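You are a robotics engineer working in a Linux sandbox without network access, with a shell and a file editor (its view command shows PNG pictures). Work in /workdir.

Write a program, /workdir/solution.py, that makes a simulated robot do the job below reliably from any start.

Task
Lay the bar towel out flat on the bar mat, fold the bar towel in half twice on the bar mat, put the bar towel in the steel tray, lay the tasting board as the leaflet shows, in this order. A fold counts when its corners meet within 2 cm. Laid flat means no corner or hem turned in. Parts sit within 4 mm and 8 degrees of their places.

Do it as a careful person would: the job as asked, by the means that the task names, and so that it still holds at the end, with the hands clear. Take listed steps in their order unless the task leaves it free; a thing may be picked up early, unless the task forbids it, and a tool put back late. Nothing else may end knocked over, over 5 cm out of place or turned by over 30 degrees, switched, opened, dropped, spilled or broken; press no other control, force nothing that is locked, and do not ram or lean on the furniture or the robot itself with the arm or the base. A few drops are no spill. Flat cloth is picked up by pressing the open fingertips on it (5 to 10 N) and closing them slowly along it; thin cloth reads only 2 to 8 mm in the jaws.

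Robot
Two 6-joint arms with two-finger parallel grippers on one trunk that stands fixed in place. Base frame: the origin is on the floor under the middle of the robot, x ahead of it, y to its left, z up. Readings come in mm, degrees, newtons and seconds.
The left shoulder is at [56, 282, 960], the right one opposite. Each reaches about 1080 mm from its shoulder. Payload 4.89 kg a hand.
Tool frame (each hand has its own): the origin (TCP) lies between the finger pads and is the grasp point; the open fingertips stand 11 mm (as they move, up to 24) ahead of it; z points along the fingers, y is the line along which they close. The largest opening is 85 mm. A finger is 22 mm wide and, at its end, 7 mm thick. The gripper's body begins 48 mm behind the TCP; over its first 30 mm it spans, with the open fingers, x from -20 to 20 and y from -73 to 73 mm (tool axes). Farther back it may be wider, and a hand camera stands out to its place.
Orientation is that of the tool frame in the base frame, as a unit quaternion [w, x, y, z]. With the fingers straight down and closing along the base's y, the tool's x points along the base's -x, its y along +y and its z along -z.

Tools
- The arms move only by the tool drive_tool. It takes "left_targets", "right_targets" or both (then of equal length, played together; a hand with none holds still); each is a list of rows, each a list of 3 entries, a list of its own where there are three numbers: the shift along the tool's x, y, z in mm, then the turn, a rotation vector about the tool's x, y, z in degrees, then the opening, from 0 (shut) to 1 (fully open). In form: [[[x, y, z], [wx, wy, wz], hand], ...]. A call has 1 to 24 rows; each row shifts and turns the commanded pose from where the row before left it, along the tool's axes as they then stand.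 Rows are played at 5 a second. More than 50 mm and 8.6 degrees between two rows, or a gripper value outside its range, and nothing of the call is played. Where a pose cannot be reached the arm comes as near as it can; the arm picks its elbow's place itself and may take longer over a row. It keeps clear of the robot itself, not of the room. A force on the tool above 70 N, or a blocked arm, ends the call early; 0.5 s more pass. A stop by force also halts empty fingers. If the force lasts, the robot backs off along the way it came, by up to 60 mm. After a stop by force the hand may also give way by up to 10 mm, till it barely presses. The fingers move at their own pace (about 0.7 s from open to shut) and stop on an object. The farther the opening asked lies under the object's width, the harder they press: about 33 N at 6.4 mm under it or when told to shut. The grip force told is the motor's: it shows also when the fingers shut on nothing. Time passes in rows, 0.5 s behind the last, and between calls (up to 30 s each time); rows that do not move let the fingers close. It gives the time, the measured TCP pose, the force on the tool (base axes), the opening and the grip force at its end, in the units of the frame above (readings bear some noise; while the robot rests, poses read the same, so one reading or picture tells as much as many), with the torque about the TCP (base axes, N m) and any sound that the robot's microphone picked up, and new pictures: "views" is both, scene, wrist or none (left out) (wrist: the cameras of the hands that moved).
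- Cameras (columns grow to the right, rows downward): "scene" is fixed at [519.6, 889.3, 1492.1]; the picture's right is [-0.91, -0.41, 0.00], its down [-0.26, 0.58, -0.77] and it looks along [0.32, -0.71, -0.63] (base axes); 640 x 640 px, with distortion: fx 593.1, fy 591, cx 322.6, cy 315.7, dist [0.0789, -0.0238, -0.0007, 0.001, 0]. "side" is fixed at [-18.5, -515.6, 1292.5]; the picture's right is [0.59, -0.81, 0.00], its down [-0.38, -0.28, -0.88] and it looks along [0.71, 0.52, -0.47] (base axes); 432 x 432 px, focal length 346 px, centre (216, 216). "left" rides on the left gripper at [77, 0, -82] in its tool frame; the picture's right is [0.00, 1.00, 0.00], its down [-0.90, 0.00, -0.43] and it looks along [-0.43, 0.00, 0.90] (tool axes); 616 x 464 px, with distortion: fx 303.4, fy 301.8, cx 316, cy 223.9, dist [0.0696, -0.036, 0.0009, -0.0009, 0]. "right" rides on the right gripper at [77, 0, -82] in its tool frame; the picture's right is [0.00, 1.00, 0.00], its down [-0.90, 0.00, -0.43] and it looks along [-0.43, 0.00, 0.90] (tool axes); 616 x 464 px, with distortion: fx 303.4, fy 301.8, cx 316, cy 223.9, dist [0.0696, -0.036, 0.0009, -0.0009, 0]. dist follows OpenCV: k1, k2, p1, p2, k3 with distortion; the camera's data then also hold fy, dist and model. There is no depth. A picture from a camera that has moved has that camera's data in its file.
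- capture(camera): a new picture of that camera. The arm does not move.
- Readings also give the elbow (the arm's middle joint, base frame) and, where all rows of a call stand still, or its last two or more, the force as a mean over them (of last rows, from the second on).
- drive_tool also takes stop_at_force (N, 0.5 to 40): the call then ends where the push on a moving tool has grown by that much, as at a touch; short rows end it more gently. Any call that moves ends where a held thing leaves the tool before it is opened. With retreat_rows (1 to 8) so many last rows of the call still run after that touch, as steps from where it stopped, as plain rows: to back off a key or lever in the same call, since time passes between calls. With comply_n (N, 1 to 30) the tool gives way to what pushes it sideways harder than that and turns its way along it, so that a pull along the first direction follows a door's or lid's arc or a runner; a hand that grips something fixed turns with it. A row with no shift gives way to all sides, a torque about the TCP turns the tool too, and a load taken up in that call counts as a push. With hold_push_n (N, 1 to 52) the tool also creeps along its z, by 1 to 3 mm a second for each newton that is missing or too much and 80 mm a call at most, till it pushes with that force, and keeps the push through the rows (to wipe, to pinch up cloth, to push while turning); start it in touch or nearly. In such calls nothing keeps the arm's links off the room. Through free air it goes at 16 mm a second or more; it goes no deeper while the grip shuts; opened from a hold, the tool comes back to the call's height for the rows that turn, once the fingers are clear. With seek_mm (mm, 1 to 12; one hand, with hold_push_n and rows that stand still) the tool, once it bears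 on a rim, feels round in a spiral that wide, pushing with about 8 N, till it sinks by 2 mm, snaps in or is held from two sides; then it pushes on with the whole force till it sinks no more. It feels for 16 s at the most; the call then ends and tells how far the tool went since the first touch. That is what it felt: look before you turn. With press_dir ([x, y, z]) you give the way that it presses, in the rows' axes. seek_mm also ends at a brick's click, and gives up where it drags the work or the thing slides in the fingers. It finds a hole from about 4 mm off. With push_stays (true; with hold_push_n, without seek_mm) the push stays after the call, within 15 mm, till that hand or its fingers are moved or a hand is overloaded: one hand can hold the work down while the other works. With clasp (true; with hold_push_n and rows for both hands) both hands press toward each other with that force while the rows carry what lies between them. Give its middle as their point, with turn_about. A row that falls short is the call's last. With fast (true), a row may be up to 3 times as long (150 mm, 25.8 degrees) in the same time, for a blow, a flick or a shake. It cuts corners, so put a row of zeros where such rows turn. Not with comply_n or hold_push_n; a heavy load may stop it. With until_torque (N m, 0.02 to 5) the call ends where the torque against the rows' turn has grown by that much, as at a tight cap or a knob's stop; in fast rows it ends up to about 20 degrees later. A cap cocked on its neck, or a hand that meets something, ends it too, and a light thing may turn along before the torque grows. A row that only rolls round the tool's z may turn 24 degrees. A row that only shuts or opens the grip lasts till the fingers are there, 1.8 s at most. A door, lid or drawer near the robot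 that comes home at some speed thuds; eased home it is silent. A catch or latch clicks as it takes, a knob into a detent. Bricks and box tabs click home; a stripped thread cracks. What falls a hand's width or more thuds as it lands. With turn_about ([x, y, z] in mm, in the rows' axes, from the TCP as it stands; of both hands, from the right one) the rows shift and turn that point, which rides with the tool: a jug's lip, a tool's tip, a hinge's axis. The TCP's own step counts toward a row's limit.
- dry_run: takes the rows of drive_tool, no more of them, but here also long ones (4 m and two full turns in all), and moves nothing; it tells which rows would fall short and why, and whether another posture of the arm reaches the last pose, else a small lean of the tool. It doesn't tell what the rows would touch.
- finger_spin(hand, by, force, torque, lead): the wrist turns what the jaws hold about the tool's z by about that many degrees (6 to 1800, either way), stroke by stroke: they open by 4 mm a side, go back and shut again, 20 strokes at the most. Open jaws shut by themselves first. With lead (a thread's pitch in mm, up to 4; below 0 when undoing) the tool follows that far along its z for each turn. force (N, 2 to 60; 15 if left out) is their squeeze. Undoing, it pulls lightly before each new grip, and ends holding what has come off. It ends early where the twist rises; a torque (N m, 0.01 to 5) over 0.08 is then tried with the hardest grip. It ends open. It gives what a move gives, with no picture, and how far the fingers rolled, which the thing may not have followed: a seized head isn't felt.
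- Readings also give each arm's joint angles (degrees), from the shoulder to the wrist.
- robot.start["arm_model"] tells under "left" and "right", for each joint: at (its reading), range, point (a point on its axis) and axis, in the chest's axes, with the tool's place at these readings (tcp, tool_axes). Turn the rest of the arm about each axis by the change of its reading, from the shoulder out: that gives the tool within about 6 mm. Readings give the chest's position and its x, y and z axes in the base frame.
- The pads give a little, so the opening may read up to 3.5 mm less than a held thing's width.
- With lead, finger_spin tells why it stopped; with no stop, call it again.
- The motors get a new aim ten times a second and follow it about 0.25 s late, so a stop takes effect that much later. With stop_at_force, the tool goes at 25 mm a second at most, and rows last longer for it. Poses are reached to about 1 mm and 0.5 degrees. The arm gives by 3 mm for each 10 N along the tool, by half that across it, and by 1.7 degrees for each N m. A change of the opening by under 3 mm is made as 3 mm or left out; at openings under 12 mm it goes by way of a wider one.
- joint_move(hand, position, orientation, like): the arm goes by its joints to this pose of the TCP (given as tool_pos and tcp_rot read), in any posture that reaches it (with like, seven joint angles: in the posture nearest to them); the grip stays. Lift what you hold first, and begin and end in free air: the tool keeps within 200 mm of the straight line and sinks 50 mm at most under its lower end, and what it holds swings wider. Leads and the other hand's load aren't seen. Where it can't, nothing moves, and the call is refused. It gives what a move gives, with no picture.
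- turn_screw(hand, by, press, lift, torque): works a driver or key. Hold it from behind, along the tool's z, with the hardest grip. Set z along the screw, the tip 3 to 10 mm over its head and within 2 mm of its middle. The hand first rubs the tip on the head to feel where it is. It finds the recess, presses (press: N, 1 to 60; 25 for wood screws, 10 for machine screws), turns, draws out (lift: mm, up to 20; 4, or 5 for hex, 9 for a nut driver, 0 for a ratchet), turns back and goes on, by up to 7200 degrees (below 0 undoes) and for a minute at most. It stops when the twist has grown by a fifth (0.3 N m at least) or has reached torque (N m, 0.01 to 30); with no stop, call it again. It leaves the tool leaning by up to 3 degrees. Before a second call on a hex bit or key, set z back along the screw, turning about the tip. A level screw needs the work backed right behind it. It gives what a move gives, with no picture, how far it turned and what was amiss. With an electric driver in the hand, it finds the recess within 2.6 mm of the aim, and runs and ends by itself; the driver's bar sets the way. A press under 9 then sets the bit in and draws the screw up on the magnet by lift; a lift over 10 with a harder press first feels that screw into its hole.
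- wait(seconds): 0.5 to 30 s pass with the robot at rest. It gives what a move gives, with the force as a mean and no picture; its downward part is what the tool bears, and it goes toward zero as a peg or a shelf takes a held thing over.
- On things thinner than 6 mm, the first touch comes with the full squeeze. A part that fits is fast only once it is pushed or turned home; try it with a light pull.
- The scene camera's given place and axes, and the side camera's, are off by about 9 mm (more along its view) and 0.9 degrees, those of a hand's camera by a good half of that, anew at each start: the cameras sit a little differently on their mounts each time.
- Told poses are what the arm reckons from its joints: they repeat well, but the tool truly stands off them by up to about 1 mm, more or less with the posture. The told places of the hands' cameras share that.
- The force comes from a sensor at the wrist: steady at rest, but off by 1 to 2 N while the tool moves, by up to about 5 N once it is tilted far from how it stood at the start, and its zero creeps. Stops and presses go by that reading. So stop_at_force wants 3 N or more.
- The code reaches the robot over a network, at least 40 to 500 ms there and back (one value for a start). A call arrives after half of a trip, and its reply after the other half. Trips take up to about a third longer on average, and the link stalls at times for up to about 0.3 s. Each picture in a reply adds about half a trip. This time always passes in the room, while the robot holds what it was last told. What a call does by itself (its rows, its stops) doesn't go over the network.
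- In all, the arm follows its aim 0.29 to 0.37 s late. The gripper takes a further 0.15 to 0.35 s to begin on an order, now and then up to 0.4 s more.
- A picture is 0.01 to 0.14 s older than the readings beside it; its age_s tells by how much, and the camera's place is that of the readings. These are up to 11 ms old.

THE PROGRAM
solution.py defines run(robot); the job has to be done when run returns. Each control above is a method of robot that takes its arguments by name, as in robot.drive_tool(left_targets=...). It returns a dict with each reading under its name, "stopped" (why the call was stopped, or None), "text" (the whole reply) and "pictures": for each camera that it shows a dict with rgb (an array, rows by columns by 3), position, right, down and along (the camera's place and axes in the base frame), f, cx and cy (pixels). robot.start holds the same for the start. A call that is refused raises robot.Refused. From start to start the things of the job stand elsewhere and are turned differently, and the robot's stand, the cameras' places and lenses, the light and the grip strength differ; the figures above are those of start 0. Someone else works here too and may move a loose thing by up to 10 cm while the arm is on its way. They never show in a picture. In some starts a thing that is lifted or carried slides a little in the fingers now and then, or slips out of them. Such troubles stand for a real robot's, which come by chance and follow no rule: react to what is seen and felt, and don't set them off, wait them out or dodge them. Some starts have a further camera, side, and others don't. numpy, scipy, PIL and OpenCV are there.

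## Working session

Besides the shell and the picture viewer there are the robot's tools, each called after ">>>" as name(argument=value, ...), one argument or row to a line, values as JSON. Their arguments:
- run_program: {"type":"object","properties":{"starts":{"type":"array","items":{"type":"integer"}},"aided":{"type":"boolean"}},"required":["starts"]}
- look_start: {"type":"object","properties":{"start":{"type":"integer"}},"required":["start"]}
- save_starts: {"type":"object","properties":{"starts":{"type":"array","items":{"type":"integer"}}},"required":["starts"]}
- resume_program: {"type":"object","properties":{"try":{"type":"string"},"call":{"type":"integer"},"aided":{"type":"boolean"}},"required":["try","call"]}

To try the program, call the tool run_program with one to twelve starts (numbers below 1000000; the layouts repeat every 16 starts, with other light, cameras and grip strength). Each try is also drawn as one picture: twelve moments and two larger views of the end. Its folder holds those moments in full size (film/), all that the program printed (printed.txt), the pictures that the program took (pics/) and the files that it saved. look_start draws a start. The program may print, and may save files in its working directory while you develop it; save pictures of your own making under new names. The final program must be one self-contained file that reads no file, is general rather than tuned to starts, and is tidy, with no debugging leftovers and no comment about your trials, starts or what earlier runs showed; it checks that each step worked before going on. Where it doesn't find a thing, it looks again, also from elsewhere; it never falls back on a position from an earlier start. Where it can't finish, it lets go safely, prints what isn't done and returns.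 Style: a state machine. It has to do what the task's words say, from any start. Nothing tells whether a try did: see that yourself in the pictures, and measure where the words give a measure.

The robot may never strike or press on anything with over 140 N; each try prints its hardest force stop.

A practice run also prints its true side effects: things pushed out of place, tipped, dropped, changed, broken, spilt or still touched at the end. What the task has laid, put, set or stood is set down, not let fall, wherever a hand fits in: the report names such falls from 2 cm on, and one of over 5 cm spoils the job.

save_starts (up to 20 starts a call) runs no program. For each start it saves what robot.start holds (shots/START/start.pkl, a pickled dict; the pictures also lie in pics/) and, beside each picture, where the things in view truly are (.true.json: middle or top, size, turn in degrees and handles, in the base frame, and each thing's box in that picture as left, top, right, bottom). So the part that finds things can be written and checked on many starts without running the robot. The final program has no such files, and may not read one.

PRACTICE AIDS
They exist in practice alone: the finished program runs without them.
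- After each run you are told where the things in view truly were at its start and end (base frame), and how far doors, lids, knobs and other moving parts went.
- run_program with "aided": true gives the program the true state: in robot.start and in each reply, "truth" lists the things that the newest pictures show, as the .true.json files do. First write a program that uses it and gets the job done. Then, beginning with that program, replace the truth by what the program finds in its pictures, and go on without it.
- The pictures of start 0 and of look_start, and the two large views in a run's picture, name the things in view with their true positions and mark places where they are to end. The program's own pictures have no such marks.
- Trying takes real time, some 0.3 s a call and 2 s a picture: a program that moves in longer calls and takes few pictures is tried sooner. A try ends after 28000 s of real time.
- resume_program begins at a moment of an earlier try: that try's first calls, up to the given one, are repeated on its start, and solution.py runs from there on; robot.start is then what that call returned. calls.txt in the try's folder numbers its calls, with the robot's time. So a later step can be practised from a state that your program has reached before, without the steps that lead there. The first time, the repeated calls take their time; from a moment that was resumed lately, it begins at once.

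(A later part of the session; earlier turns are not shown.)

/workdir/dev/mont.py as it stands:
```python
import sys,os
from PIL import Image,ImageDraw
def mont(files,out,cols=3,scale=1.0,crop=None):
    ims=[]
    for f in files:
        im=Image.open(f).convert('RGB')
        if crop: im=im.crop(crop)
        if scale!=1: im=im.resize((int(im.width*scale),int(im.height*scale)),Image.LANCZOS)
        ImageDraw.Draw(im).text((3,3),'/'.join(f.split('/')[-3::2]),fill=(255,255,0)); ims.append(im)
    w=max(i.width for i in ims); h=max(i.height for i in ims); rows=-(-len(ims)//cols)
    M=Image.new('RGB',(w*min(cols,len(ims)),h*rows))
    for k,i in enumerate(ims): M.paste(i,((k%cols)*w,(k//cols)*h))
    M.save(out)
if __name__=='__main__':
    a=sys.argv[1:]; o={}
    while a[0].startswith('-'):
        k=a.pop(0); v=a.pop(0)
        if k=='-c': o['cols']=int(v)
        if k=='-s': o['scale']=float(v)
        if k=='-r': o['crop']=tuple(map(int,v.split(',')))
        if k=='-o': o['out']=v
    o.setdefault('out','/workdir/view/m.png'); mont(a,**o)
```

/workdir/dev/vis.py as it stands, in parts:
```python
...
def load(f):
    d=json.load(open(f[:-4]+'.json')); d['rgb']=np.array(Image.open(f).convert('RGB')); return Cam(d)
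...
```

```bash
cd /workdir; cat src/c_arms.py src/f_towel_work.py
```

```text
# ---------------------------------------------------------------- arms

TIP = 24.0              # the shut fingertips stand this far ahead of the TCP
WIDEST = 85.0
FINGER_WIDTH = 22.0
WRIST = 266.0           # the wrist lies this far behind the fingertips
UPPER_ARM, FOREARM, WRIST_OFFSET, WRIST_LINK = 425.0, 392.0, 134.0, 100.0
ROWS_A_CALL = 24


@dataclass
class To:
    """A waypoint for a hand's fingertips; what is left out stays as it is."""
    tip: np.ndarray = None
    axes: np.ndarray = None
    gap: float = None
    by: tuple = (0, 0, 0)
    rows: int = 1
    step: float = 45.0


class Arms:
    def __init__(self, robot):
        self.robot = robot
        self.reply = robot.start
        self.gap = {hand: min(robot.start[hand + "_opening"], WIDEST) for hand in HANDS}
        self.mounts = {hand: np.zeros(6) for hand in HANDS}
        self.balance = {hand: 1.0 for hand in HANDS}
        chest, chest_axes = vec(robot.start["chest position"]), np.array(robot.start["chest axes"])
        self.shoulder = {}
        for hand in HANDS:
            joints = chest + np.array(robot.start["arm_model"][hand]["point"]) @ chest_axes
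            self.shoulder[hand] = vec(joints[0, :2], joints[1, 2])

    def axes(self, hand):
        w, x, y, z = self.reply[hand + "_tcp_rot"]
        return Rotation.from_quat([x, y, z, w]).as_matrix()

    def tip(self, hand):
        return vec(self.reply[hand + "_tool_pos"]) + TIP * self.axes(hand)[:, 2]

    def opening(self, hand):
        return self.reply[hand + "_opening"]

    def force(self, hand):
        return vec(self.reply[hand + "_ft_force"])

    def holds(self, hand):
        return self.gap[hand] < self.opening(hand) - 0.6

    def wrist(self, hand, tip, axes):
        """The wrist's place, the axis of its bend, and the level line square to the arm that points inward."""
        place = vec(tip) - WRIST * axes[:, 2]
        span = (place - self.shoulder[hand])[:2]
        skew = math.degrees(math.asin(min(WRIST_OFFSET / length(span), 1)))
        inward = vec(toward(heading(span) + SIDE[hand] * (skew - 90)), 0)
        return place, SIDE[hand] * unit(np.cross(inward, axes[:, 2])), inward

    def roll(self, hand, tip, axes):
        """How far the last joint is turned from the middle of its range."""
        bend = self.wrist(hand, tip, axes)[1] @ axes
        return -heading((-bend[0], bend[1]))

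    def links(self, hand, tip, axes):
        """Balls (middles, radii) that cover the arm and its hand in this pose, or None if it is out of reach."""
        shoulder, up = self.shoulder[hand], vec(0, 0, 1)
        wrist, bend, inward = self.wrist(hand, tip, axes)
        knuckle = wrist - WRIST_LINK * bend
        end = knuckle - WRIST_OFFSET * inward
        distance = length(end - shoulder)
        if distance > UPPER_ARM + FOREARM - 8 or length((wrist - shoulder)[:2]) < 2 * WRIST_OFFSET:
            return None
        along = (distance ** 2 + UPPER_ARM ** 2 - FOREARM ** 2) / (2 * distance)
        line = (end - shoulder) / distance
        elbow = shoulder + along * line + math.sqrt(UPPER_ARM ** 2 - along ** 2) * unit(up - line * line[2])
        palm = vec(tip) - 85 * axes[:, 2]
        parts = [(shoulder + WRIST_OFFSET * inward, elbow + WRIST_OFFSET * inward, 65), (elbow, end, 50),
                 (end, knuckle, 55), (knuckle, wrist, 55), (wrist - 25 * axes[:, 2], palm - 40 * axes[:, 2], 52),
                 (palm - 45 * axes[:, 1], palm + 45 * axes[:, 1], 28), (palm, vec(tip), 22),
                 (palm - 30 * axes[:, 2], palm - 30 * axes[:, 2] + 80 * axes[:, 0], 32)]
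        return (np.vstack([np.linspace(a, b, 8) for a, b, _ in parts]), np.repeat([r for _, _, r in parts], 8))

    def reaches(self, hand, tip, axes):
        return self.links(hand, tip, axes) is not None

    def clearance(self, poses):
        """The room left between the two arms at {hand: (tip, axes)}; far below zero if one is out of reach."""
        left, right = (self.links(hand, *poses.get(hand, (self.tip(hand), self.axes(hand)))) for hand in HANDS)
        if left is None or right is None:
            return -1000.0
        return float((np.linalg.norm(left[0][:, None] - right[0], axis=2) - left[1][:, None] - right[1]).min())

    def leaning(self, hand, tip, yaw=0.0, least=0.0):
        """Axes at this yaw that lean just enough to reach the tip, with both fingertips level; or None."""
        outward = toward(yaw) @ (vec(tip) - self.shoulder[hand])[:2]
        for lean in np.arange(least, 36, 3.0):
            axes = hand_axes(yaw, math.copysign(lean, outward))
            if self.reaches(hand, tip, axes):
                return axes
        return None

    def rows_for(self, paths):
        """The rows that take each hand through its waypoints, all hands in step, and where they end."""
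        state = {hand: (self.tip(hand), self.axes(hand), self.gap[hand]) for hand in paths}
        rows = {hand: [] for hand in paths}
        for waypoints in itertools.zip_longest(*paths.values(), fillvalue=To()):
            count, legs = 1, {}
            for hand, goal in zip(paths, waypoints):
                tip, axes, gap = state[hand]
                state[hand] = ((tip if goal.tip is None else vec(goal.tip)) + goal.by,
                               axes if goal.axes is None else goal.axes, gap if goal.gap is None else goal.gap)
                shift = state[hand][0] - tip - TIP * (state[hand][1] - axes)[:, 2]
                spin = Rotation.from_matrix(axes.T @ state[hand][1]).as_rotvec(degrees=True)
                roll = self.roll(hand, *state[hand][:2]) - self.roll(hand, tip, axes)
                if abs(roll) > 120 and length(spin) > 120 and roll * (axes @ spin)[2] < 0:
                    spin *= 1 - 360 / length(spin)
                legs[hand] = (axes, gap, shift, spin)
                count = max(count, goal.rows, math.ceil(length(shift) / goal.step), math.ceil(length(spin) / 8.4))
            for (hand, (axes, gap, shift, spin)), i in itertools.product(legs.items(), range(count)):
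                now = axes @ Rotation.from_rotvec(spin * i / count, degrees=True).as_matrix()
                opening = (gap + (state[hand][2] - gap) * (i + 1) / count) / WIDEST
                rows[hand].append([(shift @ now / count).tolist(), (spin / count).tolist(),
                                   float(np.clip(opening, 0, 1))])
        return rows, state

    def move(self, paths, look=False, **options):
        """Play {hand: waypoints}. True unless the move was stopped or fell short."""
        rows, ends = self.rows_for({hand: [way] if isinstance(way, To) else way for hand, way in paths.items()})
        total = len(next(iter(rows.values())))
        for first in range(0, total, ROWS_A_CALL):
            part = {hand + "_targets": rows[hand][first:first + ROWS_A_CALL] for hand in rows}
            views = "wrist" if look and first + ROWS_A_CALL >= total else "none"
            self.reply = self.robot.drive_tool(views=views, **part, **options)
            for hand in rows:
                self.gap[hand] = part[hand + "_targets"][-1][2] * WIDEST
            if self.reply["stopped"]:
                return False
        return "hold_push_n" in options or all(length(self.tip(hand) - ends[hand][0]) < 10 for hand in rows)

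    def picture(self, hand):
        shown = self.reply.get("pictures") or {}
        return shown[hand] if hand in shown else self.robot.capture(camera=hand)["pictures"][hand]

    def view(self, hand):
        return View(self.picture(hand), self.mounts[hand], self.balance[hand])

    def look(self, poses):
        """Take empty hands to {hand: (tip, axes)}, open them and give their views."""
        for _ in range(3):
            if self.move({hand: [To(tip, axes, WIDEST), To()] for hand, (tip, axes) in poses.items()}, look=True):
                break
        return [self.view(hand) for hand in poses]


# ---------------------------------------------------------------- cloth in two hands

PAR = dict(brush=14, over=4, phi=25, inset=24, gap1=62, in1=40, pleat=26, inp=50, fp=3, inf=40, upf=2, drag=40, tilt2=35, tilt3=55)
ROOM = 12.0             # the least room between the two arms


@dataclass
class Stance:
    """Both hands side by side, closing along the heading `angle`.

    `up` is the fingertips' height over the mat. The hands lean apart by `splay` and point ahead by `tilt`.
    Their cameras are on the outer sides, unless they are turned inward by a `flip` of 180.
    """
    middle: np.ndarray
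    angle: float
    span: float
    up: float = 0.0
    splay: tuple = (4.0, 4.0)
    tilt: float = 0.0
    flip: tuple = (0, 0)

    def but(self, ahead=0.0, **changes):
        changed = replace(self, **changes)
        return replace(changed, middle=changed.middle + ahead * toward(changed.angle))

    def blend(self, other, share):
        return Stance(*(np.add(np.multiply(a, 1 - share), np.multiply(b, share))
                        for a, b in zip(vars(self).values(), vars(other).values())))


class Hands:
    """Both hands at work on cloth."""

    def __init__(self, arms, mat):
        self.arms, self.mat = arms, mat
        self.flip = (0, 0)

    def poses(self, stance):
        line = toward(stance.angle + 90)
        return {hand: (vec(stance.middle + SIDE[hand] * line * stance.span / 2, self.mat.z + stance.up),
                       turn(vec(-line, 0), stance.tilt)
                       @ hand_axes(stance.angle + SIDE[hand] * (flip - 90), lean, stance.angle - SIDE[hand] * 90))
                for hand, lean, flip in zip(HANDS, stance.splay, stance.flip)}

    def fits(self, stance):
        poses = self.poses(stance)
        yaws = (stance.angle + SIDE[hand] * (flip - 90) for hand, flip in zip(HANDS, stance.flip))
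        rolls = (yaw + wrap(self.arms.roll(hand, *poses[hand]) - yaw) for hand, yaw in zip(HANDS, yaws))
        return max(map(abs, rolls)) < 170 and self.arms.clearance(poses) > ROOM

    def eased(self, stance, rise=0):
        """The stance with the least further lean at which it fits, or None.

        With a `rise` it keeps its tilt and also fits that much higher.
        """
        changes = itertools.product((0, 6, 12, 18, 24, -10, -16, -22, -30), repeat=2)
        changes = itertools.product(changes, (0,) if rise else (0, 10, 20, 30, 40, 50, -10, -20))
        for splay, tilt in sorted(changes, key=lambda change: length(vec(change[0], 0.8 * change[1]))):
            tried = stance.but(splay=tuple(np.add(stance.splay, splay)), tilt=stance.tilt + tilt)
            if self.fits(tried) and (not rise or self.fits(tried.but(up=tried.up + rise))):
                return tried
        return None

    def at(self, stance, **pace):
        return {hand: To(tip, axes, **pace) for hand, (tip, axes) in self.poses(stance).items()}

    def near(self, stance, **pace):
        return self.at(self.eased(stance) or stance, **pace)

    def both(self, *stations, **options):
        """Move both hands through stations, each one waypoint for both or one for each."""
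        return self.arms.move({hand: [station if isinstance(station, To) else station[hand] for station in stations]
                               for hand in HANDS}, **options)

    def carry(self, *stations):
        """True if the hands arrive and both still hold cloth."""
        return self.both(*stations) and all(self.arms.holds(hand) for hand in HANDS)

    def rise(self, hands=HANDS):
        for _ in range(2):
            if self.arms.move({hand: [To(by=(0, 0, 20), rows=2), To(by=(0, 0, 80))] for hand in hands}):
                return

    def clamp(self, hands=HANDS, lift=2):
        """Ease off the mat and shut the grips by stages, so that they follow the cloth as it gives. True if all hold."""
        arms = self.arms
        arms.move({hand: [To(by=(0, 0, lift)), To(gap=7), To(gap=3.5), To(gap=0), To(rows=2)] for hand in hands})
        for _ in range(3):
            weak = [hand for hand in hands if arms.reply[hand + "_grip_force"] < 18 or arms.opening(hand) > 7]
            note('grip', *[arms.reply[hand + "_grip_force"] for hand in hands])
            if not weak:
                break
            arms.move({hand: [To(by=(0, 0, lift), gap=3.5), To(rows=2), To(gap=0), To(rows=2)] for hand in weak})
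        return all(arms.holds(hand) for hand in hands)

    def pinch(self, stance, gap):
        """Press the open fingertips on the cloth and pinch up a pleat in each hand. True if both have one."""
        self.flip = stance.flip
        if not self.both(self.at(stance.but(up=80), gap=gap), To(), self.at(stance.but(up=6), step=25)):
            return False
        self.both(To(rows=3), To(gap=14, rows=5), hold_push_n=6)
        return self.clamp()

    def let_go(self, hands=HANDS):
        arms = self.arms
        arms.move({hand: [To(gap=22, by=(0, 0, 2), rows=2), To(rows=3), To(by=-35 * arms.axes(hand)[:, 2], rows=4),
                          To(by=(0, 0, 70))] for hand in hands})

    def put_down(self):
        """After a slip: lower whatever the hands still hold to the mat, and let go."""
        arms, mat = self.arms, self.mat
        holding = [hand for hand in HANDS if arms.holds(hand)]
        if len(holding) == 2:
            span = min(length(arms.tip("left") - arms.tip("right")), 300)
            self.both(self.near(Stance(mat.world((-50, 0)), mat.angle, span, 10, flip=self.flip), step=30))
        elif holding:
            hand, other = holding[0], OTHER[holding[0]]
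            arms.move({other: [To(by=(0, 0, 60)), To(over_mat(mat, -160, SIDE[other] * 330, 330), hand_axes(mat.angle))]})
            up = max(arms.tip(hand)[2] - mat.z, 120)
            arms.move({hand: [To(over_mat(mat, -30, -SIDE[hand] * 40, up), hand_axes(mat.angle)),
                              To(over_mat(mat, -30, SIDE[hand] * 130, 10), step=30)]})
        self.let_go(holding or HANDS)

    def see(self):
        """The towel on and around the mat, from both hands held high."""
        views = self.arms.look({hand: (over_mat(self.mat, -80, SIDE[hand] * 140, 370), hand_axes(self.mat.angle))
                                for hand in HANDS})
        return Towel(views, self.mat.middle, (300, 520), self.mat.z + 1)

    def see_closely(self, hand, middle):
        """The towel around a place, from two sides with one hand."""
        views = []
        for aside in (60, -60):
            tip = vec(middle + (-130, aside), self.mat.z + 230)
            views += self.arms.look({hand: (tip, self.arms.leaning(hand, tip, least=12))})
        return Towel(views, middle, 260, self.mat.z)
```

```bash
cd /workdir; cat runs/032_start88/spy.txt; python3 dev/mont.py -c 3 -s 1 runs/032_start88/top0[0-5].png; cat src/g_flatten.py
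```

```text
1 228.6 drive_tool l [ 720.  129. 1138.] o85.1 g0 f[ 0. -0. -0.] r [ 720. -151. 1139.] o85.1 g0 f[-0.  0. -1.] 
2 231.8 drive_tool l [545.  50. 779.] o0.0 g23 f[-0.  0.  1.] r [ 601. -341. 1067.] o85.1 g0 f[ 0.  1. -0.] 
3 233.7 drive_tool l [546.  49. 752.] o0.0 g23 f[-0. -0.  1.] r [ 601. -340. 1067.] o85.1 g0 f[-0.  1. -0.] 
4 236.5 drive_tool l [579.  49. 751.] o0.0 g23 f[-2. -0. -0.] r [ 601. -341. 1067.] o85.1 g0 f[0. 1. 0.] stopped in row 11 (left hand): the force on the tool changed by as much as was asked; the commanded pose now lies on the row's line, as far along as the tool got
5 238.2 drive_tool l [564.  49. 871.] o0.0 g23 f[-0.  0. -1.] r [ 601. -340. 1067.] o85.1 g0 f[ 0.  1. -0.] 
6 241.9 drive_tool l [646. -29. 774.] o62.4 g0 f[-1. -0.  0.] r [864. -29. 773.] o60.8 g0 f[-1.  1.  0.] 
7 247.0 drive_tool l [647. -29. 771.] o13.2 g2 f[ 2. -1.  6.] r [865. -28. 770.] o15.1 g4 f[-1.  4.  6.] 
8 254.7 drive_tool l [646. -30. 771.] o3.1 g27 f[ 1. -1.  3.] r [865. -30. 770.] o2.5 g28 f[-2. -2.  4.] 
9 260.4 drive_tool l [647.  72. 890.] o3.1 g28 f[-1.  1. -0.] r [865.  71. 888.] o2.5 g27 f[-1.  0.  0.] 
10 264.1 drive_tool l [ 646. -102.  779.] o3.1 g28 f[-1.  1.  0.] r [ 865. -103.  776.] o2.5 g27 f[-0.  0.  0.] 
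11 267.0 drive_tool l [ 644. -120.  881.] o22.4 g0 f[-1.  1. -1.] r [ 868. -120.  878.] o22.4 g0 f[-0. -0. -0.] 
12 269.8 drive_tool l [ 720.  129. 1139.] o85.1 g0 f[-0. -0.  0.] r [ 720. -151. 1139.] o85.1 g0 f[-1.  0. -0.] 
13 274.2 drive_tool l [893.  57. 773.] o0.0 g23 f[ 1. -0.  0.] r [907. -66. 773.] o0.0 g22 f[-1.  1. -0.] 
14 278.0 drive_tool l [828.  39. 768.] o0.0 g22 f[2. 0. 2.] r [827. -82. 768.] o0.0 g23 f[2. 0. 4.] 
15 279.6 drive_tool l [828.  40. 868.] o0.0 g22 f[ 0.  0. -0.] r [826. -83. 866.] o0.0 g23 f[-1.  0. -0.] 
16 282.9 drive_tool l [ 719.  129. 1138.] o85.1 g0 f[-0. -0.  0.] r [ 719. -151. 1138.] o85.1 g0 f[-0.  0. -0.] 
17 287.8 drive_tool l [526.  46. 770.] o60.8 g0 f[-1. -0.  0.] r [523. -86. 772.] o61.3 g0 f[1. 1. 1.] 
18 290.7 drive_tool l [526.  45. 770.] o16.0 g0 f[-1.  0.  1.] r [524. -86. 771.] o16.0 g0 f[0. 0. 1.] 
19 293.0 drive_tool l [526.  45. 770.] o56.0 g0 f[-2. -0.  1.] r [524. -86. 771.] o56.0 g0 f[0. 0. 1.] stopped in row 3 (left hand): the arm was blocked (arm near the other arm); the commanded pose is now the measured one
20 296.9 drive_tool l [ 720.  129. 1138.] o85.1 g0 f[-0. -0.  0.] r [ 720. -150. 1138.] o82.9 g0 f[-0.  0.  0.] 
21 301.4 drive_tool l [871.  49. 773.] o0.0 g23 f[ 0. -0.  1.] r [880. -65. 772.] o0.0 g21 f[-1.  0.  0.] 
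22 304.9 drive_tool l [804.  37. 768.] o0.0 g23 f[3. 0. 3.] r [802. -76. 768.] o0.0 g21 f[3. 1. 2.] 
23 306.4 drive_tool l [804.  37. 868.] o0.0 g22 f[-0. -0. -1.] r [802. -76. 867.] o0.0 g21 f[-0.  0. -1.] 
24 309.7 drive_tool l [ 719.  128. 1138.] o85.1 g0 f[ 0.  0. -0.] r [ 720. -152. 1139.] o84.8 g0 f[-1.  0. -0.] 
25 314.5 drive_tool l [523.  44. 774.] o61.3 g0 f[-2. -1.  0.] r [522. -85. 771.] o60.8 g0 f[1. 1. 1.] 
26 318.6 drive_tool l [523.  44. 773.] o16.0 g0 f[-2. -1. -0.] r [522. -85. 771.] o16.0 g0 f[1. 1. 1.] 
27 320.6 drive_tool l [502.  44. 774.] o56.0 g0 f[-2. -1. -0.] r [522. -85. 771.] o56.0 g0 f[0. 1. 1.] 
28 322.5 drive_tool l [536.  64. 861.] o56.0 g0 f[-2.  0. -0.] r [522. -84. 771.] o56.0 g0 f[0. 1. 1.] 
29 326.2 drive_tool l [536.  64. 861.] o56.0 g0 f[-2.  0. -1.] r [ 591. -314.  998.] o84.8 g0 f[-1.  1.  0.] 
30 327.8 drive_tool l [536.  63. 861.] o56.0 g0 f[-2.  0. -1.] r [ 590. -435.  997.] o84.8 g0 f[-0.  1. -0.] 
# ---------------------------------------------------------------- laying the towel flat

PINCH_GAP = 43.0        # the fingers' opening as they come down on cloth
PINCH_DEPTH = 30.0      # a pinch lies this far within the edge that it lifts
PINCH_INSET = 13.0      # and this far within the side
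DRAW = 70.0


def lies_flat(towel):
    """Whether the outline is the towel's full rectangle, with every corner there and no fold within."""
    box, share = fit_box(towel.outline)
    gaps = [np.linalg.norm(towel.outline - corner, axis=1).min() for corner in box.corners()]
    note('flat?', round(share, 2), np.round(gaps), box.size, round(float(box.outside(towel.outline).min()), 1),
         round(float(np.percentile(towel.creases[towel.depth > 6], 99.8)), 3))
    return (share > 0.8 and max(gaps) < 8.5 and box.outside(towel.outline).min() > -8
            and (np.abs(np.sort(box.size) - np.sort(TOWEL_SIZE)) < 8).all())


def fullness(span):
    """Near one if a span is that of one of the towel's sides."""
    return math.exp(-(np.abs(TOWEL_SIZE - span).min() / 14) ** 2)


def edges_to_lift(towel, longest):
    """Pairs of points by which to lift the towel, the most promising first.

    Best are bare corners at the ends of a full edge. Without any, the two ends of the `longest` line bring some out.
    """
    ring = towel.outline[::5]
    a, b = np.unravel_index(np.linalg.norm(ring[:, None] - ring, axis=2).argmax(), (len(ring),) * 2)
    edges = [(longest, ring[a], ring[b])]
    for corner, way in itertools.product(towel.corners, (1, -1)):
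        trust = (corner.clean + 0.01) ** 0.5
        end, clean = towel.edge_end(corner, way)
        span = length(end - corner.point)
        if span > 140 and clean <= corner.clean:
            whole = fullness(span) * (0.25 + clean ** 0.5)
            edges.append((trust * (0.4 + span / TOWEL_SIZE[0] + whole), corner.point, end))
        for other in towel.corners:
            line = other.tip - corner.point
            if 130 < length(line) < 330 and unit(line) @ corner.sides[way < 0] > 0.85 and length(other.tip - end) > 30:
                edges.append((trust * (0.3 + 0.6 * length(line) / TOWEL_SIZE[0]), corner.point, other.tip))
    return sorted(edges, key=lambda edge: -edge[0])


def pinch_place(towel, nominal, along, inward):
    """The place nearest to the nominal one at which both open fingertips bear on the cloth."""
    shifts = np.array(sorted(itertools.product(range(0, 90, 2), range(-60, 62, 2)), key=length))
    places = nominal + shifts @ np.array([along, inward])
    fingers = [towel.inside(places + a * along + b * inward * (PINCH_GAP / 2 + 2)) for a in (-4, 8) for b in (-1, 1)]
    return places[(np.min(fingers, 0) > 2).argmax()]


class Flattening(Hands):
    def stance_on(self, a, b, inward):
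        """A stance with a hand at each of two points, if possible with the cloth behind it; or None."""
        ahead = heading(-inward)
        for angle in (ahead, wrap(ahead + 180)):
            flips = [(0, 0)] if abs(angle) < 60 else [(0, 180) if angle > 0 else (180, 0), (0, 0)]
            for flip in flips if abs(angle) < 110 else ():
                stance = self.eased(Stance((a + b) / 2, angle, length(b - a), flip=flip), 110)
                if stance and self.eased(stance.but(middle=self.mat.middle, angle=self.mat.angle, up=40)):
                    return stance
        return None

    def fetch(self, towel, tries):
        """Lift the towel near a corner with one hand and draw it out across the mat."""
        arms, mat = self.arms, self.mat
        hand = "left" if mat.local(towel.middle)[1] > 0 else "right"
        side = SIDE[hand]
        arms.move({OTHER[hand]: To(over_mat(mat, -200, -side * 330, 330), hand_axes(mat.angle))})
        towel = self.see_closely(hand, towel.middle)
        if not towel.found:
            return
        tips = [corner.tip for corner in sorted(towel.corners, key=lambda corner: -corner.clean)] + [towel.middle]
        tip = tips[tries % len(tips)]
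        yaw = heading(tip - arms.shoulder[hand][:2])
        along = toward(yaw) * math.copysign(1, toward(yaw) @ (towel.middle - tip))
        place = pinch_place(towel, tip + along * PINCH_INSET, along, left_of(along))
        axes = arms.leaning(hand, vec(place, mat.z + 90), yaw)
        if axes is None or not arms.move({hand: [To(vec(place, mat.z + 90), axes, PINCH_GAP), To()]}):
            return
        arms.move({hand: To(vec(place, mat.z + 8), step=25)})
        arms.move({hand: [To(rows=6), To(gap=14, rows=5)]}, hold_push_n=7)
        if not self.clamp([hand]):
            note('MISS fetch')
            return self.let_go([hand])
        high = over_mat(mat, -40, -side * 130, 410)
        if not arms.move({hand: [To(by=(0, 0, 150), step=30),
                                 To(over_mat(mat, 0, side * 170, 350), hand_axes(mat.angle, 15)),
                                 To(high, hand_axes(mat.angle, 30, mat.angle - side * 40)), To(rows=3),
                                 To(over_mat(mat, -20, side * 50, 150), hand_axes(mat.angle), step=28),
                                 To(over_mat(mat, -20, side * 165, 8), step=28)]}):
            note('LOST fetch')
            return self.put_down()
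        self.let_go([hand])

    def spread(self, towel, a, b):
        """Lift the towel by the edge between two points, stretch it and draw it over the mat.

        Gives the way that it was drawn (1 is away from the robot), 0 if it slipped, None if the edge is out of reach.
        """
        arms, mat = self.arms, self.mat
        along = unit(b - a)
        inward = left_of(along) * math.copysign(1, left_of(along) @ (towel.middle - a))
        a, b = (pinch_place(towel, end + sign * along * PAR['inset'] + inward * PINCH_DEPTH, sign * along, inward)
                for end, sign in ((a, 1), (b, -1)))
        stance = length(b - a) > 105 and self.stance_on(a, b, inward)
        if not stance:
            return None
        way = -1 if toward(stance.angle) @ inward > 0 else 1
        note('pair', a, b, way)
        if not self.pinch(stance, PINCH_GAP):
            note('MISS')
            self.let_go()
            return 0
        lifted = stance.but(up=110, span=stance.span - 4)
        hanging = Stance(mat.world((-way * 50 - 20, -15)), mat.angle, lifted.span, 310, flip=stance.flip)
        if not self.carry(self.at(lifted, step=30), *(self.near(lifted.blend(hanging, k / 3)) for k in (1, 2, 3))):
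            note('LOST lift')
            self.put_down()
            return 0
        self.both({hand: To(by=vec(mat.axes[1] * SIDE[hand] * (390 - lifted.span) / 2, 0), step=2.5) for hand in HANDS},
                  stop_at_force=3)
        span = length(arms.tip("left") - arms.tip("right")) - 6
        note('taut', stance.span, span + 6)
        depth = TOWEL_SIZE[0] if span < 265 else TOWEL_SIZE[1]
        ahead = way * min(depth / 2 + 25, mat.size[0] / 2 - 5) - max(0, 290 - depth)
        end = Stance(mat.world((ahead - way * PINCH_DEPTH, -20 if span < 320 else -10)), mat.angle, span,
                     flip=stance.flip)
        hang = depth - 2 * PINCH_DEPTH
        if not self.carry(self.near(end.but(-way * (hang + 60), up=hang + 45)), To(rows=3),
                          self.near(end.but(-way * (hang + 20), up=hang - 15), step=20),
                          self.near(end.but(-way * (hang / 2 + 30), up=hang / 2), step=25),
                          self.near(end.but(-way * 45, up=40), step=25),
                          self.near(end.but(way * 8, up=22), step=20), To(), self.near(end.but(up=6), rows=2)):
            note('LOST lay')
            self.put_down()
            return 0
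        self.both(To(gap=30, by=vec(way * mat.axes[0] * 12, 0), rows=3), To(rows=3))
        self.rise()
        return way

    def smooth(self, towel, way):
        """If the towel is open but for its hem, press two bare corners and draw them the given way. True if done."""
        mat = self.mat
        a, b = (max(towel.corners, key=lambda corner: mat.local(corner.tip) @ (way, side)) for side in (0.8, -0.8))
        span = length(a.point - b.point)
        room = mat.size[0] / 2 - 8 - max(way * mat.local(corner.point)[0] for corner in (a, b))
        if min(a.clean, b.clean) < 0.01 or fullness(span) < 0.3 or towel.area < 0.75 * TOWEL_SIZE.prod() or room < 30:
            return False
        start = Stance((a.point + b.point) / 2, wrap(heading(a.point - b.point) - 90), span - 24).but(-way * 4)
        far = self.eased(start.but(max(way, 0) * min(room, DRAW), up=60))
        if not far:
            return False
        start = start.but(splay=far.splay, tilt=far.tilt)
        self.stroke(start, start.but(way * min(room, DRAW), span=start.span + 10), force=6)
        return True

    def stroke(self, start, end, force):
        """Press the shut fingertips on the cloth and draw them from one stance to another."""
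        shifts = {hand: self.poses(end)[hand][0] - tip for hand, (tip, _) in self.poses(start).items()}
        if self.both(self.at(start.but(up=60), gap=0), To(), self.at(start.but(up=start.up + 5), step=25)):
            self.both(To(rows=3), {hand: To(by=shifts[hand], step=8) for hand in HANDS}, To(), hold_push_n=force)
        self.rise()

    def flatten(self):
        """Work the towel until it lies flat on the mat; gives its rectangle."""
        way, best, stalls, fetches, longest = 0, 0.0, 0, 0, 0.38
        for _ in range(60):
            towel = self.see()
            snapshot(towel)
            if not towel.found:
                raise Trouble("the bar towel was not found")
            if self.mat.outside(towel.outline).max() < 0 and lies_flat(towel):
                return fit_box(towel.outline)[0]
            if way and len(towel.corners) > 1 and self.smooth(towel, -way):
                way = 0
                continue
            if remedy(self, towel):
                way = 0
                continue
            stalls = 0 if towel.area > best + 4000 else stalls + 1
            best, way = max(best, towel.area), None
            nearly = towel.area > 0.75 * TOWEL_SIZE.prod()
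            if self.mat.outside(towel.middle) < -40 and stalls < (12 if nearly else 6):
                edges = edges_to_lift(towel, longest)
                if nearly:
                    edges.sort(key=lambda edge: -edge[0] * (0.5 if self.is_near(towel, *edge[1:]) else 1))
                note('edges', *[round(e[0], 2) for e in edges[:4]], 'stalls', stalls)
                skip = sum(edge[0] > 0.6 * edges[0][0] for edge in edges[1:1 + (0, 0, 1, 0, 2, 1)[stalls % 6]])
                for score, a, b in edges[skip:] + edges[:skip]:
                    way = self.spread(towel, a, b)
                    if way is not None:
                        longest = 0.02 if score == longest else 0.25
                        break
            if way is None:
                self.fetch(towel, fetches // 2)
                best, stalls, fetches, longest = 0.0, 0, fetches + 1, 0.38
        raise Trouble("the bar towel would not lie flat")

    def is_near(self, towel, a, b):
        """Whether the edge between two points is the one toward the robot."""
        return unit((a + b) / 2 - towel.middle) @ self.mat.axes[0] < -0.5
```

View /workdir/view/m.png

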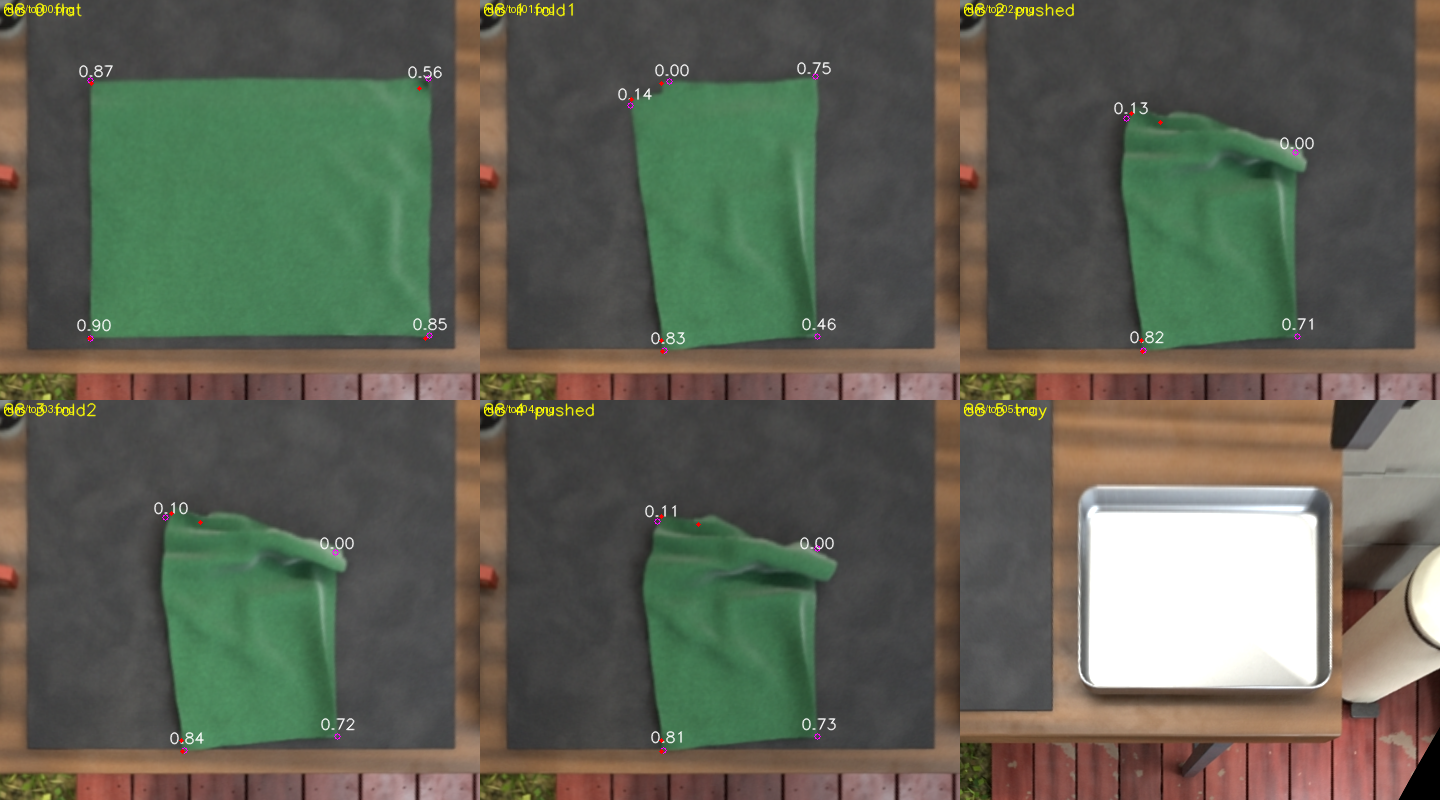

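```bash
cd /workdir; cat old/h_fold_scoop.py; ls old runs | head -150 | tr '\n' ' '; python3 - <<'E'
import pickle,numpy as np
s=pickle.load(open('shots/0/start.pkl','rb'))
print(s['arm_model']['left'])
E
```

```text
# ---------------------------------------------------------------- folding the towel

def facing(box, angle):
    """The same box, with the side that is nearest to a heading as its first."""
    quarters = round(wrap(angle - box.angle) / 90)
    return Box(box.middle, wrap(box.angle + 90 * quarters), box.size[::-1] if quarters % 2 else box.size, box.z)


class Folding(Flattening):
    def fold_first(self, box):
        """Lift the towel along its middle line, so that both halves hang, and lay it down doubled."""
        mat = self.mat
        box = facing(box, wrap(box.angle + (0 if box.size[0] > box.size[1] else 90) - 45, 180) + 45)
        stance = self.eased(Stance(box.middle, box.angle, box.size[1] - 28, flip=(0, 180)), 170)
        if not stance or not self.pinch(stance, 46):
            self.let_go()
            return False
        hang = box.size[0] / 2 - 18
        end = Stance(mat.world((-mat.size[0] / 2 + 22 + box.size[1] / 2, -80)), mat.angle + 90, stance.span,
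                     tilt=30, flip=stance.flip)
        lifted, start = stance.but(up=hang + 20), end.but(hang + 85, up=hang + 20, tilt=0)
        laid = self.carry(self.at(lifted, step=20), *(self.near(lifted.blend(start, k / 3), step=30) for k in (1, 2, 3)),
                          To(rows=3), self.near(end.but(hang + 70, up=hang - 5, tilt=5), step=12),
                          self.near(end.but(hang + 15, up=hang - 22, tilt=15), step=15),
                          self.near(end.but(hang / 2, up=hang / 2), step=15), self.near(end.but(up=14), step=15))
        self.let_go() if laid else self.put_down()
        return laid

    def scoop(self, box, way, tilts):
        """Take all layers at the far (way 1) or the near end (-1); gives the stance, or None.

        The inner fingertips pin the cloth while the outer ones sweep along the mat and push its edge up into a pleat.
        """
        pinned = Stance(box.world((way * (box.size[0] / 2 - 2 - PAR['D']), 0)), box.angle, box.size[1] - 40, splay=(4, 4))
        gap = PAR['D'] + 10
        start = self.eased(pinned.but(way * gap / 2, tilt=-way * tilts[0]), 60)
        if not start or not self.both(self.at(start.but(up=60), gap=gap), To(), self.at(start.but(up=7), step=25)):
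            return None
        self.flip = start.flip
        end = start.but(-way * (gap - 14) / 2, tilt=-way * tilts[1])
        self.both(To(rows=4), {hand: To(axes=axes, gap=14, by=vec(end.middle - start.middle, 0), rows=6)
                               for hand, (_, axes) in self.poses(end).items()}, hold_push_n=5)
        return end.but(-way * 6) if self.clamp() else None

    def fold_second(self, box):
        """Take both layers at the far end, lay them on the near end and brush their hem down."""
        held = self.scoop(box, 1, (2.5, 5))
        if not held:
            self.let_go()
            return False
        reach = box.size[0] / 2 - 2 - PAR['D']
        middle = held.but(middle=box.middle, span=held.span - 2)
        arc = [middle.but(reach * math.cos(a) - PAR['over'] * a / math.pi, up=12 + 0.85 * reach * math.sin(a), tilt=PAR['phi'] * a / math.pi)
               for a in np.radians(np.arange(22.5, 181, 22.5))]
        laid = self.carry(*(self.near(stance, step=15) for stance in arc), To())
        self.let_go()
        if laid:
            snapshot(None)
            self.brush(middle.but(-box.size[0] / 2, tilt=0, span=box.size[1] - 30), PAR['brush'])
        return laid

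    def brush(self, edge, up):
        """Sweep the shut fingertips over the near hem, just above the cloth."""
        self.both(self.near(edge.but(55, up=60), gap=0), To(), self.near(edge.but(55, up=up), step=20),
                  self.near(edge.but(-15, up=up), step=12), To(by=(0, 0, 70)))

    def stow(self, box, tray):
        """Take the folded towel by its open end and lay it in the tray."""
        held = self.scoop(box, -1, (4, 7))
        if not held:
            self.let_go()
            return False
        hang = box.size[0] - PAR['D']
        end = Stance(tray.world((-box.size[0] / 2 + PAR['D'], 0)), tray.angle, held.span - 2, tray.z - self.mat.z, (15, 4))
        lifted, start = held.but(30, up=hang + 60, tilt=0), end.but(hang + 12, up=end.up + hang + 50)
        laid = self.carry(self.near(held.but(5, up=30), step=12), self.near(lifted, step=20),
                          *(self.near(lifted.blend(start, k / 3), step=30) for k in (1, 2, 3)), To(rows=3),
                          self.near(start.but(up=end.up + hang + 5), step=15),
                          self.near(end.but(hang / 2, up=end.up + hang / 2 + 5), step=15),
                          self.near(end.but(-10, up=end.up + 22), step=15), self.near(end.but(up=end.up + 6), rows=3))
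        self.both(To(gap=34, by=vec(-tray.axes[0] * 14, 0), rows=3), To(rows=3))
        self.rise()
        if laid:
            snapshot(None)
            self.brush(end.but(-PAR['D'], span=box.size[1] - 30), end.up + PAR['brush'])
        return laid


old: f_towel_work.py g_fold.py h_fold_scoop.py  runs: 002_start0 003_start10 003_start13 003_start14 003_start4 004_start16 004_start17 004_start18 004_start19 004_start20 004_start21 004_start22 004_start23 005_start24 005_start25 005_start26 005_start27 005_start28 005_start29 005_start30 005_start31 005_start32 005_start33 006_start30 007_start30 008_start30 009_start48 009_start49 009_start50 009_start51 009_start52 009_start53 009_start54 009_start55 009_start56 009_start57 010_start60 010_start61 010_start62 010_start63 010_start64 010_start65 010_start66 010_start67 010_start68 010_start69 010_start70 010_start71 011_start65 012_start65 013_start65 014_start65 015_start65 016_start65 017_start65 018_start65 019_start65 020_start65 021_start65 022_start65 023_start65 024_start65 025_start65 026_start65 027_start65 028_start65 029_start65 030_start72 030_start73 030_start74 030_start75 030_start76 030_start77 030_start78 030_start79 030_start80 030_start81 030_start82 030_start83 031_start84 031_start85 031_start86 031_start87 031_start88 031_start89 031_start90 031_start91 031_start92 031_start93 031_start94 031_start95 032_start88 {'at': [1.5, 6.02, 0.0, 101.24, 107.27, 90.0, 1.47], 'range': [[-170.0, 170.0], [-95.0, 112.0], [0.0, 0.0], [2.0, 164.0], [-66.0, 273.0], [-170.0, 170.0], [-175.0, 175.0]], 'point': [[60.0, 420.0, 0.0], [56.4, 282.0, 0.0], [56.4, 282.0, 0.0], [104.3, 411.8, 422.7], [478.6, 402.0, 306.4], [475.2, 275.1, 306.3], [575.2, 272.5, 206.4]], 'axis': [[0.0, 0.0, -1.0], [0.0262, 0.9997, 0.0], [0.0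, 0.0, 0.0], [0.0262, 0.9997, 0.0], [-0.0262, -0.9997, 0.0], [0.9997, -0.0262, 0.0002], [-0.0002, 0.0, 1.0]], 'slides': [False, False, False, False, False, False, False], 'tcp': [575.3, 272.5, 64.3], 'tool_axes': [[-1.0, 0.0005, -0.0002], [0.0005, 1.0, 0.0], [0.0002, 0.0, -1.0]]}
```

```bash
cd /workdir; cat src/a_geometry.py src/d_towel_sight.py src/e_survey.py
```

```text
"""Lay a bar towel flat, fold it twice, put it in the tray, then lay the tasting board.

Everything is found with the two hand cameras. Lengths are mm, angles degrees, forces N.
"""
import itertools
import math
from dataclasses import dataclass, replace
from functools import cached_property

import cv2
import numpy as np
from scipy.ndimage import gaussian_filter1d
from scipy.optimize import least_squares
from scipy.spatial.transform import Rotation

HANDS = ("left", "right")
SIDE = {"left": 1, "right": -1}
OTHER = {"left": "right", "right": "left"}


class Trouble(Exception):
    """A step cannot be finished."""


# ---------------------------------------------------------------- geometry

def vec(*parts):
    return np.hstack(parts).astype(float)


def length(v):
    return float(np.linalg.norm(v))


def unit(v):
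    return np.asarray(v, float) / max(length(v), 1e-9)


def heading(v):
    return math.degrees(math.atan2(v[1], v[0]))


def toward(angle):
    return vec(math.cos(math.radians(angle)), math.sin(math.radians(angle)))


def left_of(v):
    return vec(-v[1], v[0])


def wrap(angle, period=360):
    return (angle + period / 2) % period - period / 2


def turn(axis, angle):
    return Rotation.from_rotvec(unit(axis) * math.radians(angle)).as_matrix()


def hand_axes(yaw=0.0, lean=0.0, way=None):
    """Tool axes for fingers that point down, leaning toward the heading `way`.

    At yaw 0 they close along the base's y and the camera looks ahead; it also leans that way by default.
    """
    ahead = toward(yaw if way is None else way)
    return turn((ahead[1], -ahead[0], 0), lean) @ turn((0, 0, 1), yaw) @ np.diag([-1.0, 1.0, -1.0])


@dataclass
class Box:
    """A level rectangle: its middle, the heading of its first side, both sides, its height."""
    middle: np.ndarray
    angle: float
    size: np.ndarray
    z: float = 0.0

    @property
    def axes(self):
        return np.array([toward(self.angle), toward(self.angle + 90)])

    def local(self, points):
        return (np.asarray(points)[..., :2] - self.middle) @ self.axes.T

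    def world(self, points):
        return self.middle + np.asarray(points, float) @ self.axes

    def corners(self):
        return self.world(np.array([[1, 1], [-1, 1], [-1, -1], [1, -1]]) * self.size / 2)

    def outside(self, points):
        """How far the points lie outside; below zero inside."""
        return (np.abs(self.local(points)) - self.size / 2).max(-1)


def fit_box(points, tolerance=3.0):
    """The rectangle that most of an outline follows, with the share of the outline that does."""
    centre = np.median(points, axis=0)
    best = (-1, None)
    for angle in np.arange(-45, 45, 1.0):
        box = Box(centre, angle, np.zeros(2))
        local = box.local(points)
        votes, limits = 0, []
        for axis, sign in itertools.product((0, 1), (1, -1)):
            counts = np.bincount(np.maximum(sign * local[:, axis], 0).astype(int), minlength=12)
            counts = gaussian_filter1d(np.r_[0, counts[1:]].astype(float), tolerance / 2, mode="constant")
            votes += counts.max()
            limits.append(sign * (counts.argmax() + 0.5))
        if votes > best[0]:
            high, low = vec(limits[0::2]), vec(limits[1::2])
            best = (votes, vec(box.world((high + low) / 2), angle, high - low))
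    fit = least_squares(lambda q: Box(q[:2], q[2], q[3:]).outside(points), best[1],
                        loss="cauchy", f_scale=tolerance / 2)
    return Box(fit.x[:2], fit.x[2], fit.x[3:]), float(np.mean(np.abs(fit.fun) < tolerance))


# ---------------------------------------------------------------- seeing the towel

TOWEL_SIZE = vec(337, 256)


@dataclass
class Corner:
    """A point of the towel's outline at which it turns outward."""
    point: np.ndarray       # where the two sides meet
    tip: np.ndarray         # the nearest point of the cloth
    sides: tuple            # the directions of the two sides, away from it
    index: int              # its place on the outline
    clean: float            # from 0 to 1: how much it looks like a bare, square corner of one layer


class Towel:
    """The towel seen from above: the green that all views agree on."""

    def __init__(self, views, middle, reach, z):
        plans = [Plan(view, middle, reach, z) for view in views]
        self.plan = plans[0]
        greens = [plan.rgb[..., 1] - (plan.rgb[..., 0] + plan.rgb[..., 2]) / 2 for plan in plans]
        agreed, seen = np.ones(self.plan.seen.shape, bool), np.zeros(self.plan.seen.shape, bool)
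        for plan, green in zip(plans, greens):
            surely = opened(greenness(blur(plan.rgb, 1.5)) > 0.55, 4)
            level = blur(green * surely, 5) / np.maximum(blur(surely, 5), 1e-3)
            near = cv2.dilate(surely.astype(np.uint8), disc(8)) > 0
            agreed &= (near & (blur(green, 0.7) > 0.45 * level) & (greenness(blur(plan.rgb, 0.7)) > 0.1)) | surely | ~plan.seen
            seen |= plan.seen
        outline = self.plan.outline(opened(agreed & seen, 1))
        self.found = outline is not None and cv2.contourArea(outline.astype(np.float32)) > 3000
        if not self.found:
            return
        self.mask = cv2.fillPoly(np.zeros(seen.shape, np.uint8), [(outline - self.plan.origin).round().astype(int)], 1)
        self.area = float(self.mask.sum())
        self.middle = self.plan.points[self.mask > 0].mean(0)
        self.whole = not (cv2.dilate(np.pad(self.mask, 1), disc(2)) > 0)[~np.pad(seen, 1)].any()
        self.depth = cv2.distanceTransform(self.mask, cv2.DIST_L2, 5)
        slopes = [np.hypot(*np.gradient(blur(np.log(plan.rgb[..., 1] + 8), 2))) * plan.seen for plan in plans]
        self.creases = np.max(slopes, 0) * (self.depth > 6)
        self.outline = self.resampled(outline)
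        self.corners = self.find_corners()

    @staticmethod
    def resampled(outline):
        """The outline, smoothed, with a point every millimetre."""
        ring = gaussian_filter1d(outline, 1.2, axis=0, mode="wrap")
        ring = np.vstack([ring, ring[:1]])
        run = vec(0, np.cumsum(np.linalg.norm(np.diff(ring, axis=0), axis=1)))
        return np.column_stack([np.interp(np.arange(run[-1]), run, ring[:, axis]) for axis in (0, 1)])

    def find_corners(self):
        ring = self.outline
        before, after = ring - np.roll(ring, 24, 0), np.roll(ring, -24, 0) - ring
        bend = wrap(np.degrees(np.arctan2(after[:, 1], after[:, 0]) - np.arctan2(before[:, 1], before[:, 0])))
        bend = gaussian_filter1d(bend, 2, mode="wrap")
        peaks = (bend > 38) & (bend >= np.max([np.roll(bend, k) for k in range(-22, 23)], 0))
        return [self.corner_at(i) for i in np.flatnonzero(peaks)]

    def corner_at(self, index):
        lines, crooked = [], 0.0
        for way in (1, -1):
            side = self.outline.take(index + way * np.arange(16, 60), 0, mode="wrap")
            direction = np.linalg.svd(side - side.mean(0))[2][0]
            direction *= np.sign(direction @ (side[-1] - side[0]))
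            lines.append((side.mean(0), direction))
            crooked = max(crooked, float(np.std((side - side.mean(0)) @ left_of(direction))))
        (a, u), (b, v) = lines
        angle = (heading(v) - heading(u)) % 360
        tip = point = self.outline[index]
        if 45 < angle < 135:
            meeting = a + u * np.linalg.solve(np.column_stack([u, -v]), b - a)[0]
            if length(meeting - tip) < 25:
                point = meeting
                tip = self.outline[np.linalg.norm(self.outline - point, axis=1).argmin()]
        near = (np.linalg.norm(self.plan.points - tip, axis=2) < 55) & (self.depth > 6)
        creased = np.percentile(self.creases[near], 95) if near.any() else 1.0
        flaws = vec((angle - 90) / 18, crooked / 1.5, length(point - tip) / 9, creased / 0.022)
        return Corner(point, tip, (u, v), index, float(np.exp(-flaws @ flaws / 2)))

    def edge_end(self, corner, way):
        """Where the straight edge ends that leaves a corner counter-clockwise (way 1) or clockwise (-1)."""
        run = self.outline.take(corner.index + way * np.arange(10, TOWEL_SIZE[0] + 30, dtype=int), 0, mode="wrap")
        run = run - corner.point
        count = 30
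        while count < len(run) and np.abs(run[10:count] @ left_of(unit(run[count]))).max() < 4 + count / 40:
            count += 1
        end = corner.point + run[count - 1]
        other = min(self.corners, key=lambda other: length(other.tip - end))
        if other is not corner and length(other.tip - end) < 30:
            return other.point, other.clean
        return corner.point + run[max(count - 30, 0)], 0.0

    def inside(self, points):
        """How far within the outline the points lie."""
        return self.plan.at(self.depth, points)


# ---------------------------------------------------------------- the survey

def over_mat(mat, ahead, left, up):
    return vec(mat.world((ahead, left)), mat.z + up)


def survey(arms):
    """Find the mat, feel its height and set both hand cameras right by its edges."""
    height = arms.shoulder["left"][2]
    mat = None
    for ahead, aside, lean in ((700, 140, 0), (620, 140, 15), (650, 330, 5)):
        views = arms.look({hand: (vec(ahead, SIDE[hand] * aside, height + 140), hand_axes(0, lean)) for hand in HANDS})
        mat = mat_from_pair(views)
        if mat:
            break
    else:
        raise Trouble("the bar mat was not found")

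    pictures = [(hand, view.picture) for hand, view in zip(HANDS, views)]
    for ahead, aside, up, yaw, lean in ((-110, 150, 230, 0, 20), (-20, 150, 240, 70, 0), (-20, 150, 220, -70, 0)):
        views = arms.look({hand: (over_mat(mat, ahead, SIDE[hand] * aside, up), hand_axes(mat.angle + yaw, lean))
                           for hand in HANDS})
        pictures += [(hand, view.picture) for hand, view in zip(HANDS, views)]
    arms.mounts, mat, misfit = calibrate(pictures, mat, touched=False)
    if misfit > 1.0:
        raise Trouble("the pictures of the bar mat do not agree")
    arms.balance = {hand: colour_balance(View(picture, arms.mounts[hand]), mat) for hand, picture in pictures[:2]}

    spots = {hand: over_mat(mat, -90, SIDE[hand] * 110, 0) for hand in HANDS}
    arms.move({hand: [To(spots[hand] + (0, 0, 110), hand_axes(mat.angle), 0), To(spots[hand] + (0, 0, 14))]
               for hand in HANDS})
    for _ in range(4):
        arms.move({hand: To(rows=8) for hand in HANDS}, hold_push_n=5)
        if all(arms.force(hand)[2] > 3.5 for hand in HANDS):
            mat.z = min(arms.tip(hand)[2] for hand in HANDS)
            arms.mounts, mat, _ = calibrate(pictures, mat, touched=True)
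            break
    arms.move({hand: To(by=(0, 0, 120)) for hand in HANDS})
    return mat


def mat_from_pair(views):
    """The mat, with its height from the shift between two views; or None."""
    z = views[0].position[2] - 450
    mats = [find_mat(view, z) for view in views]
    if not all(mats):
        return None
    base = (views[0].position - views[1].position)[:2]
    scale = 1 / (1 - (mats[0].middle - mats[1].middle) @ base / (base @ base))
    middle = np.mean([view.position[:2] + (mat.middle - view.position[:2]) * scale
                      for view, mat in zip(views, mats)], 0)
    if np.abs(mats[0].size / mats[1].size - 1).max() > 0.12 or not 0.6 < scale < 1.5:
        return None
    return Box(middle, (mats[0].angle + mats[1].angle) / 2, (mats[0].size + mats[1].size) / 2 * scale,
               views[0].position[2] - 450 * scale)
```

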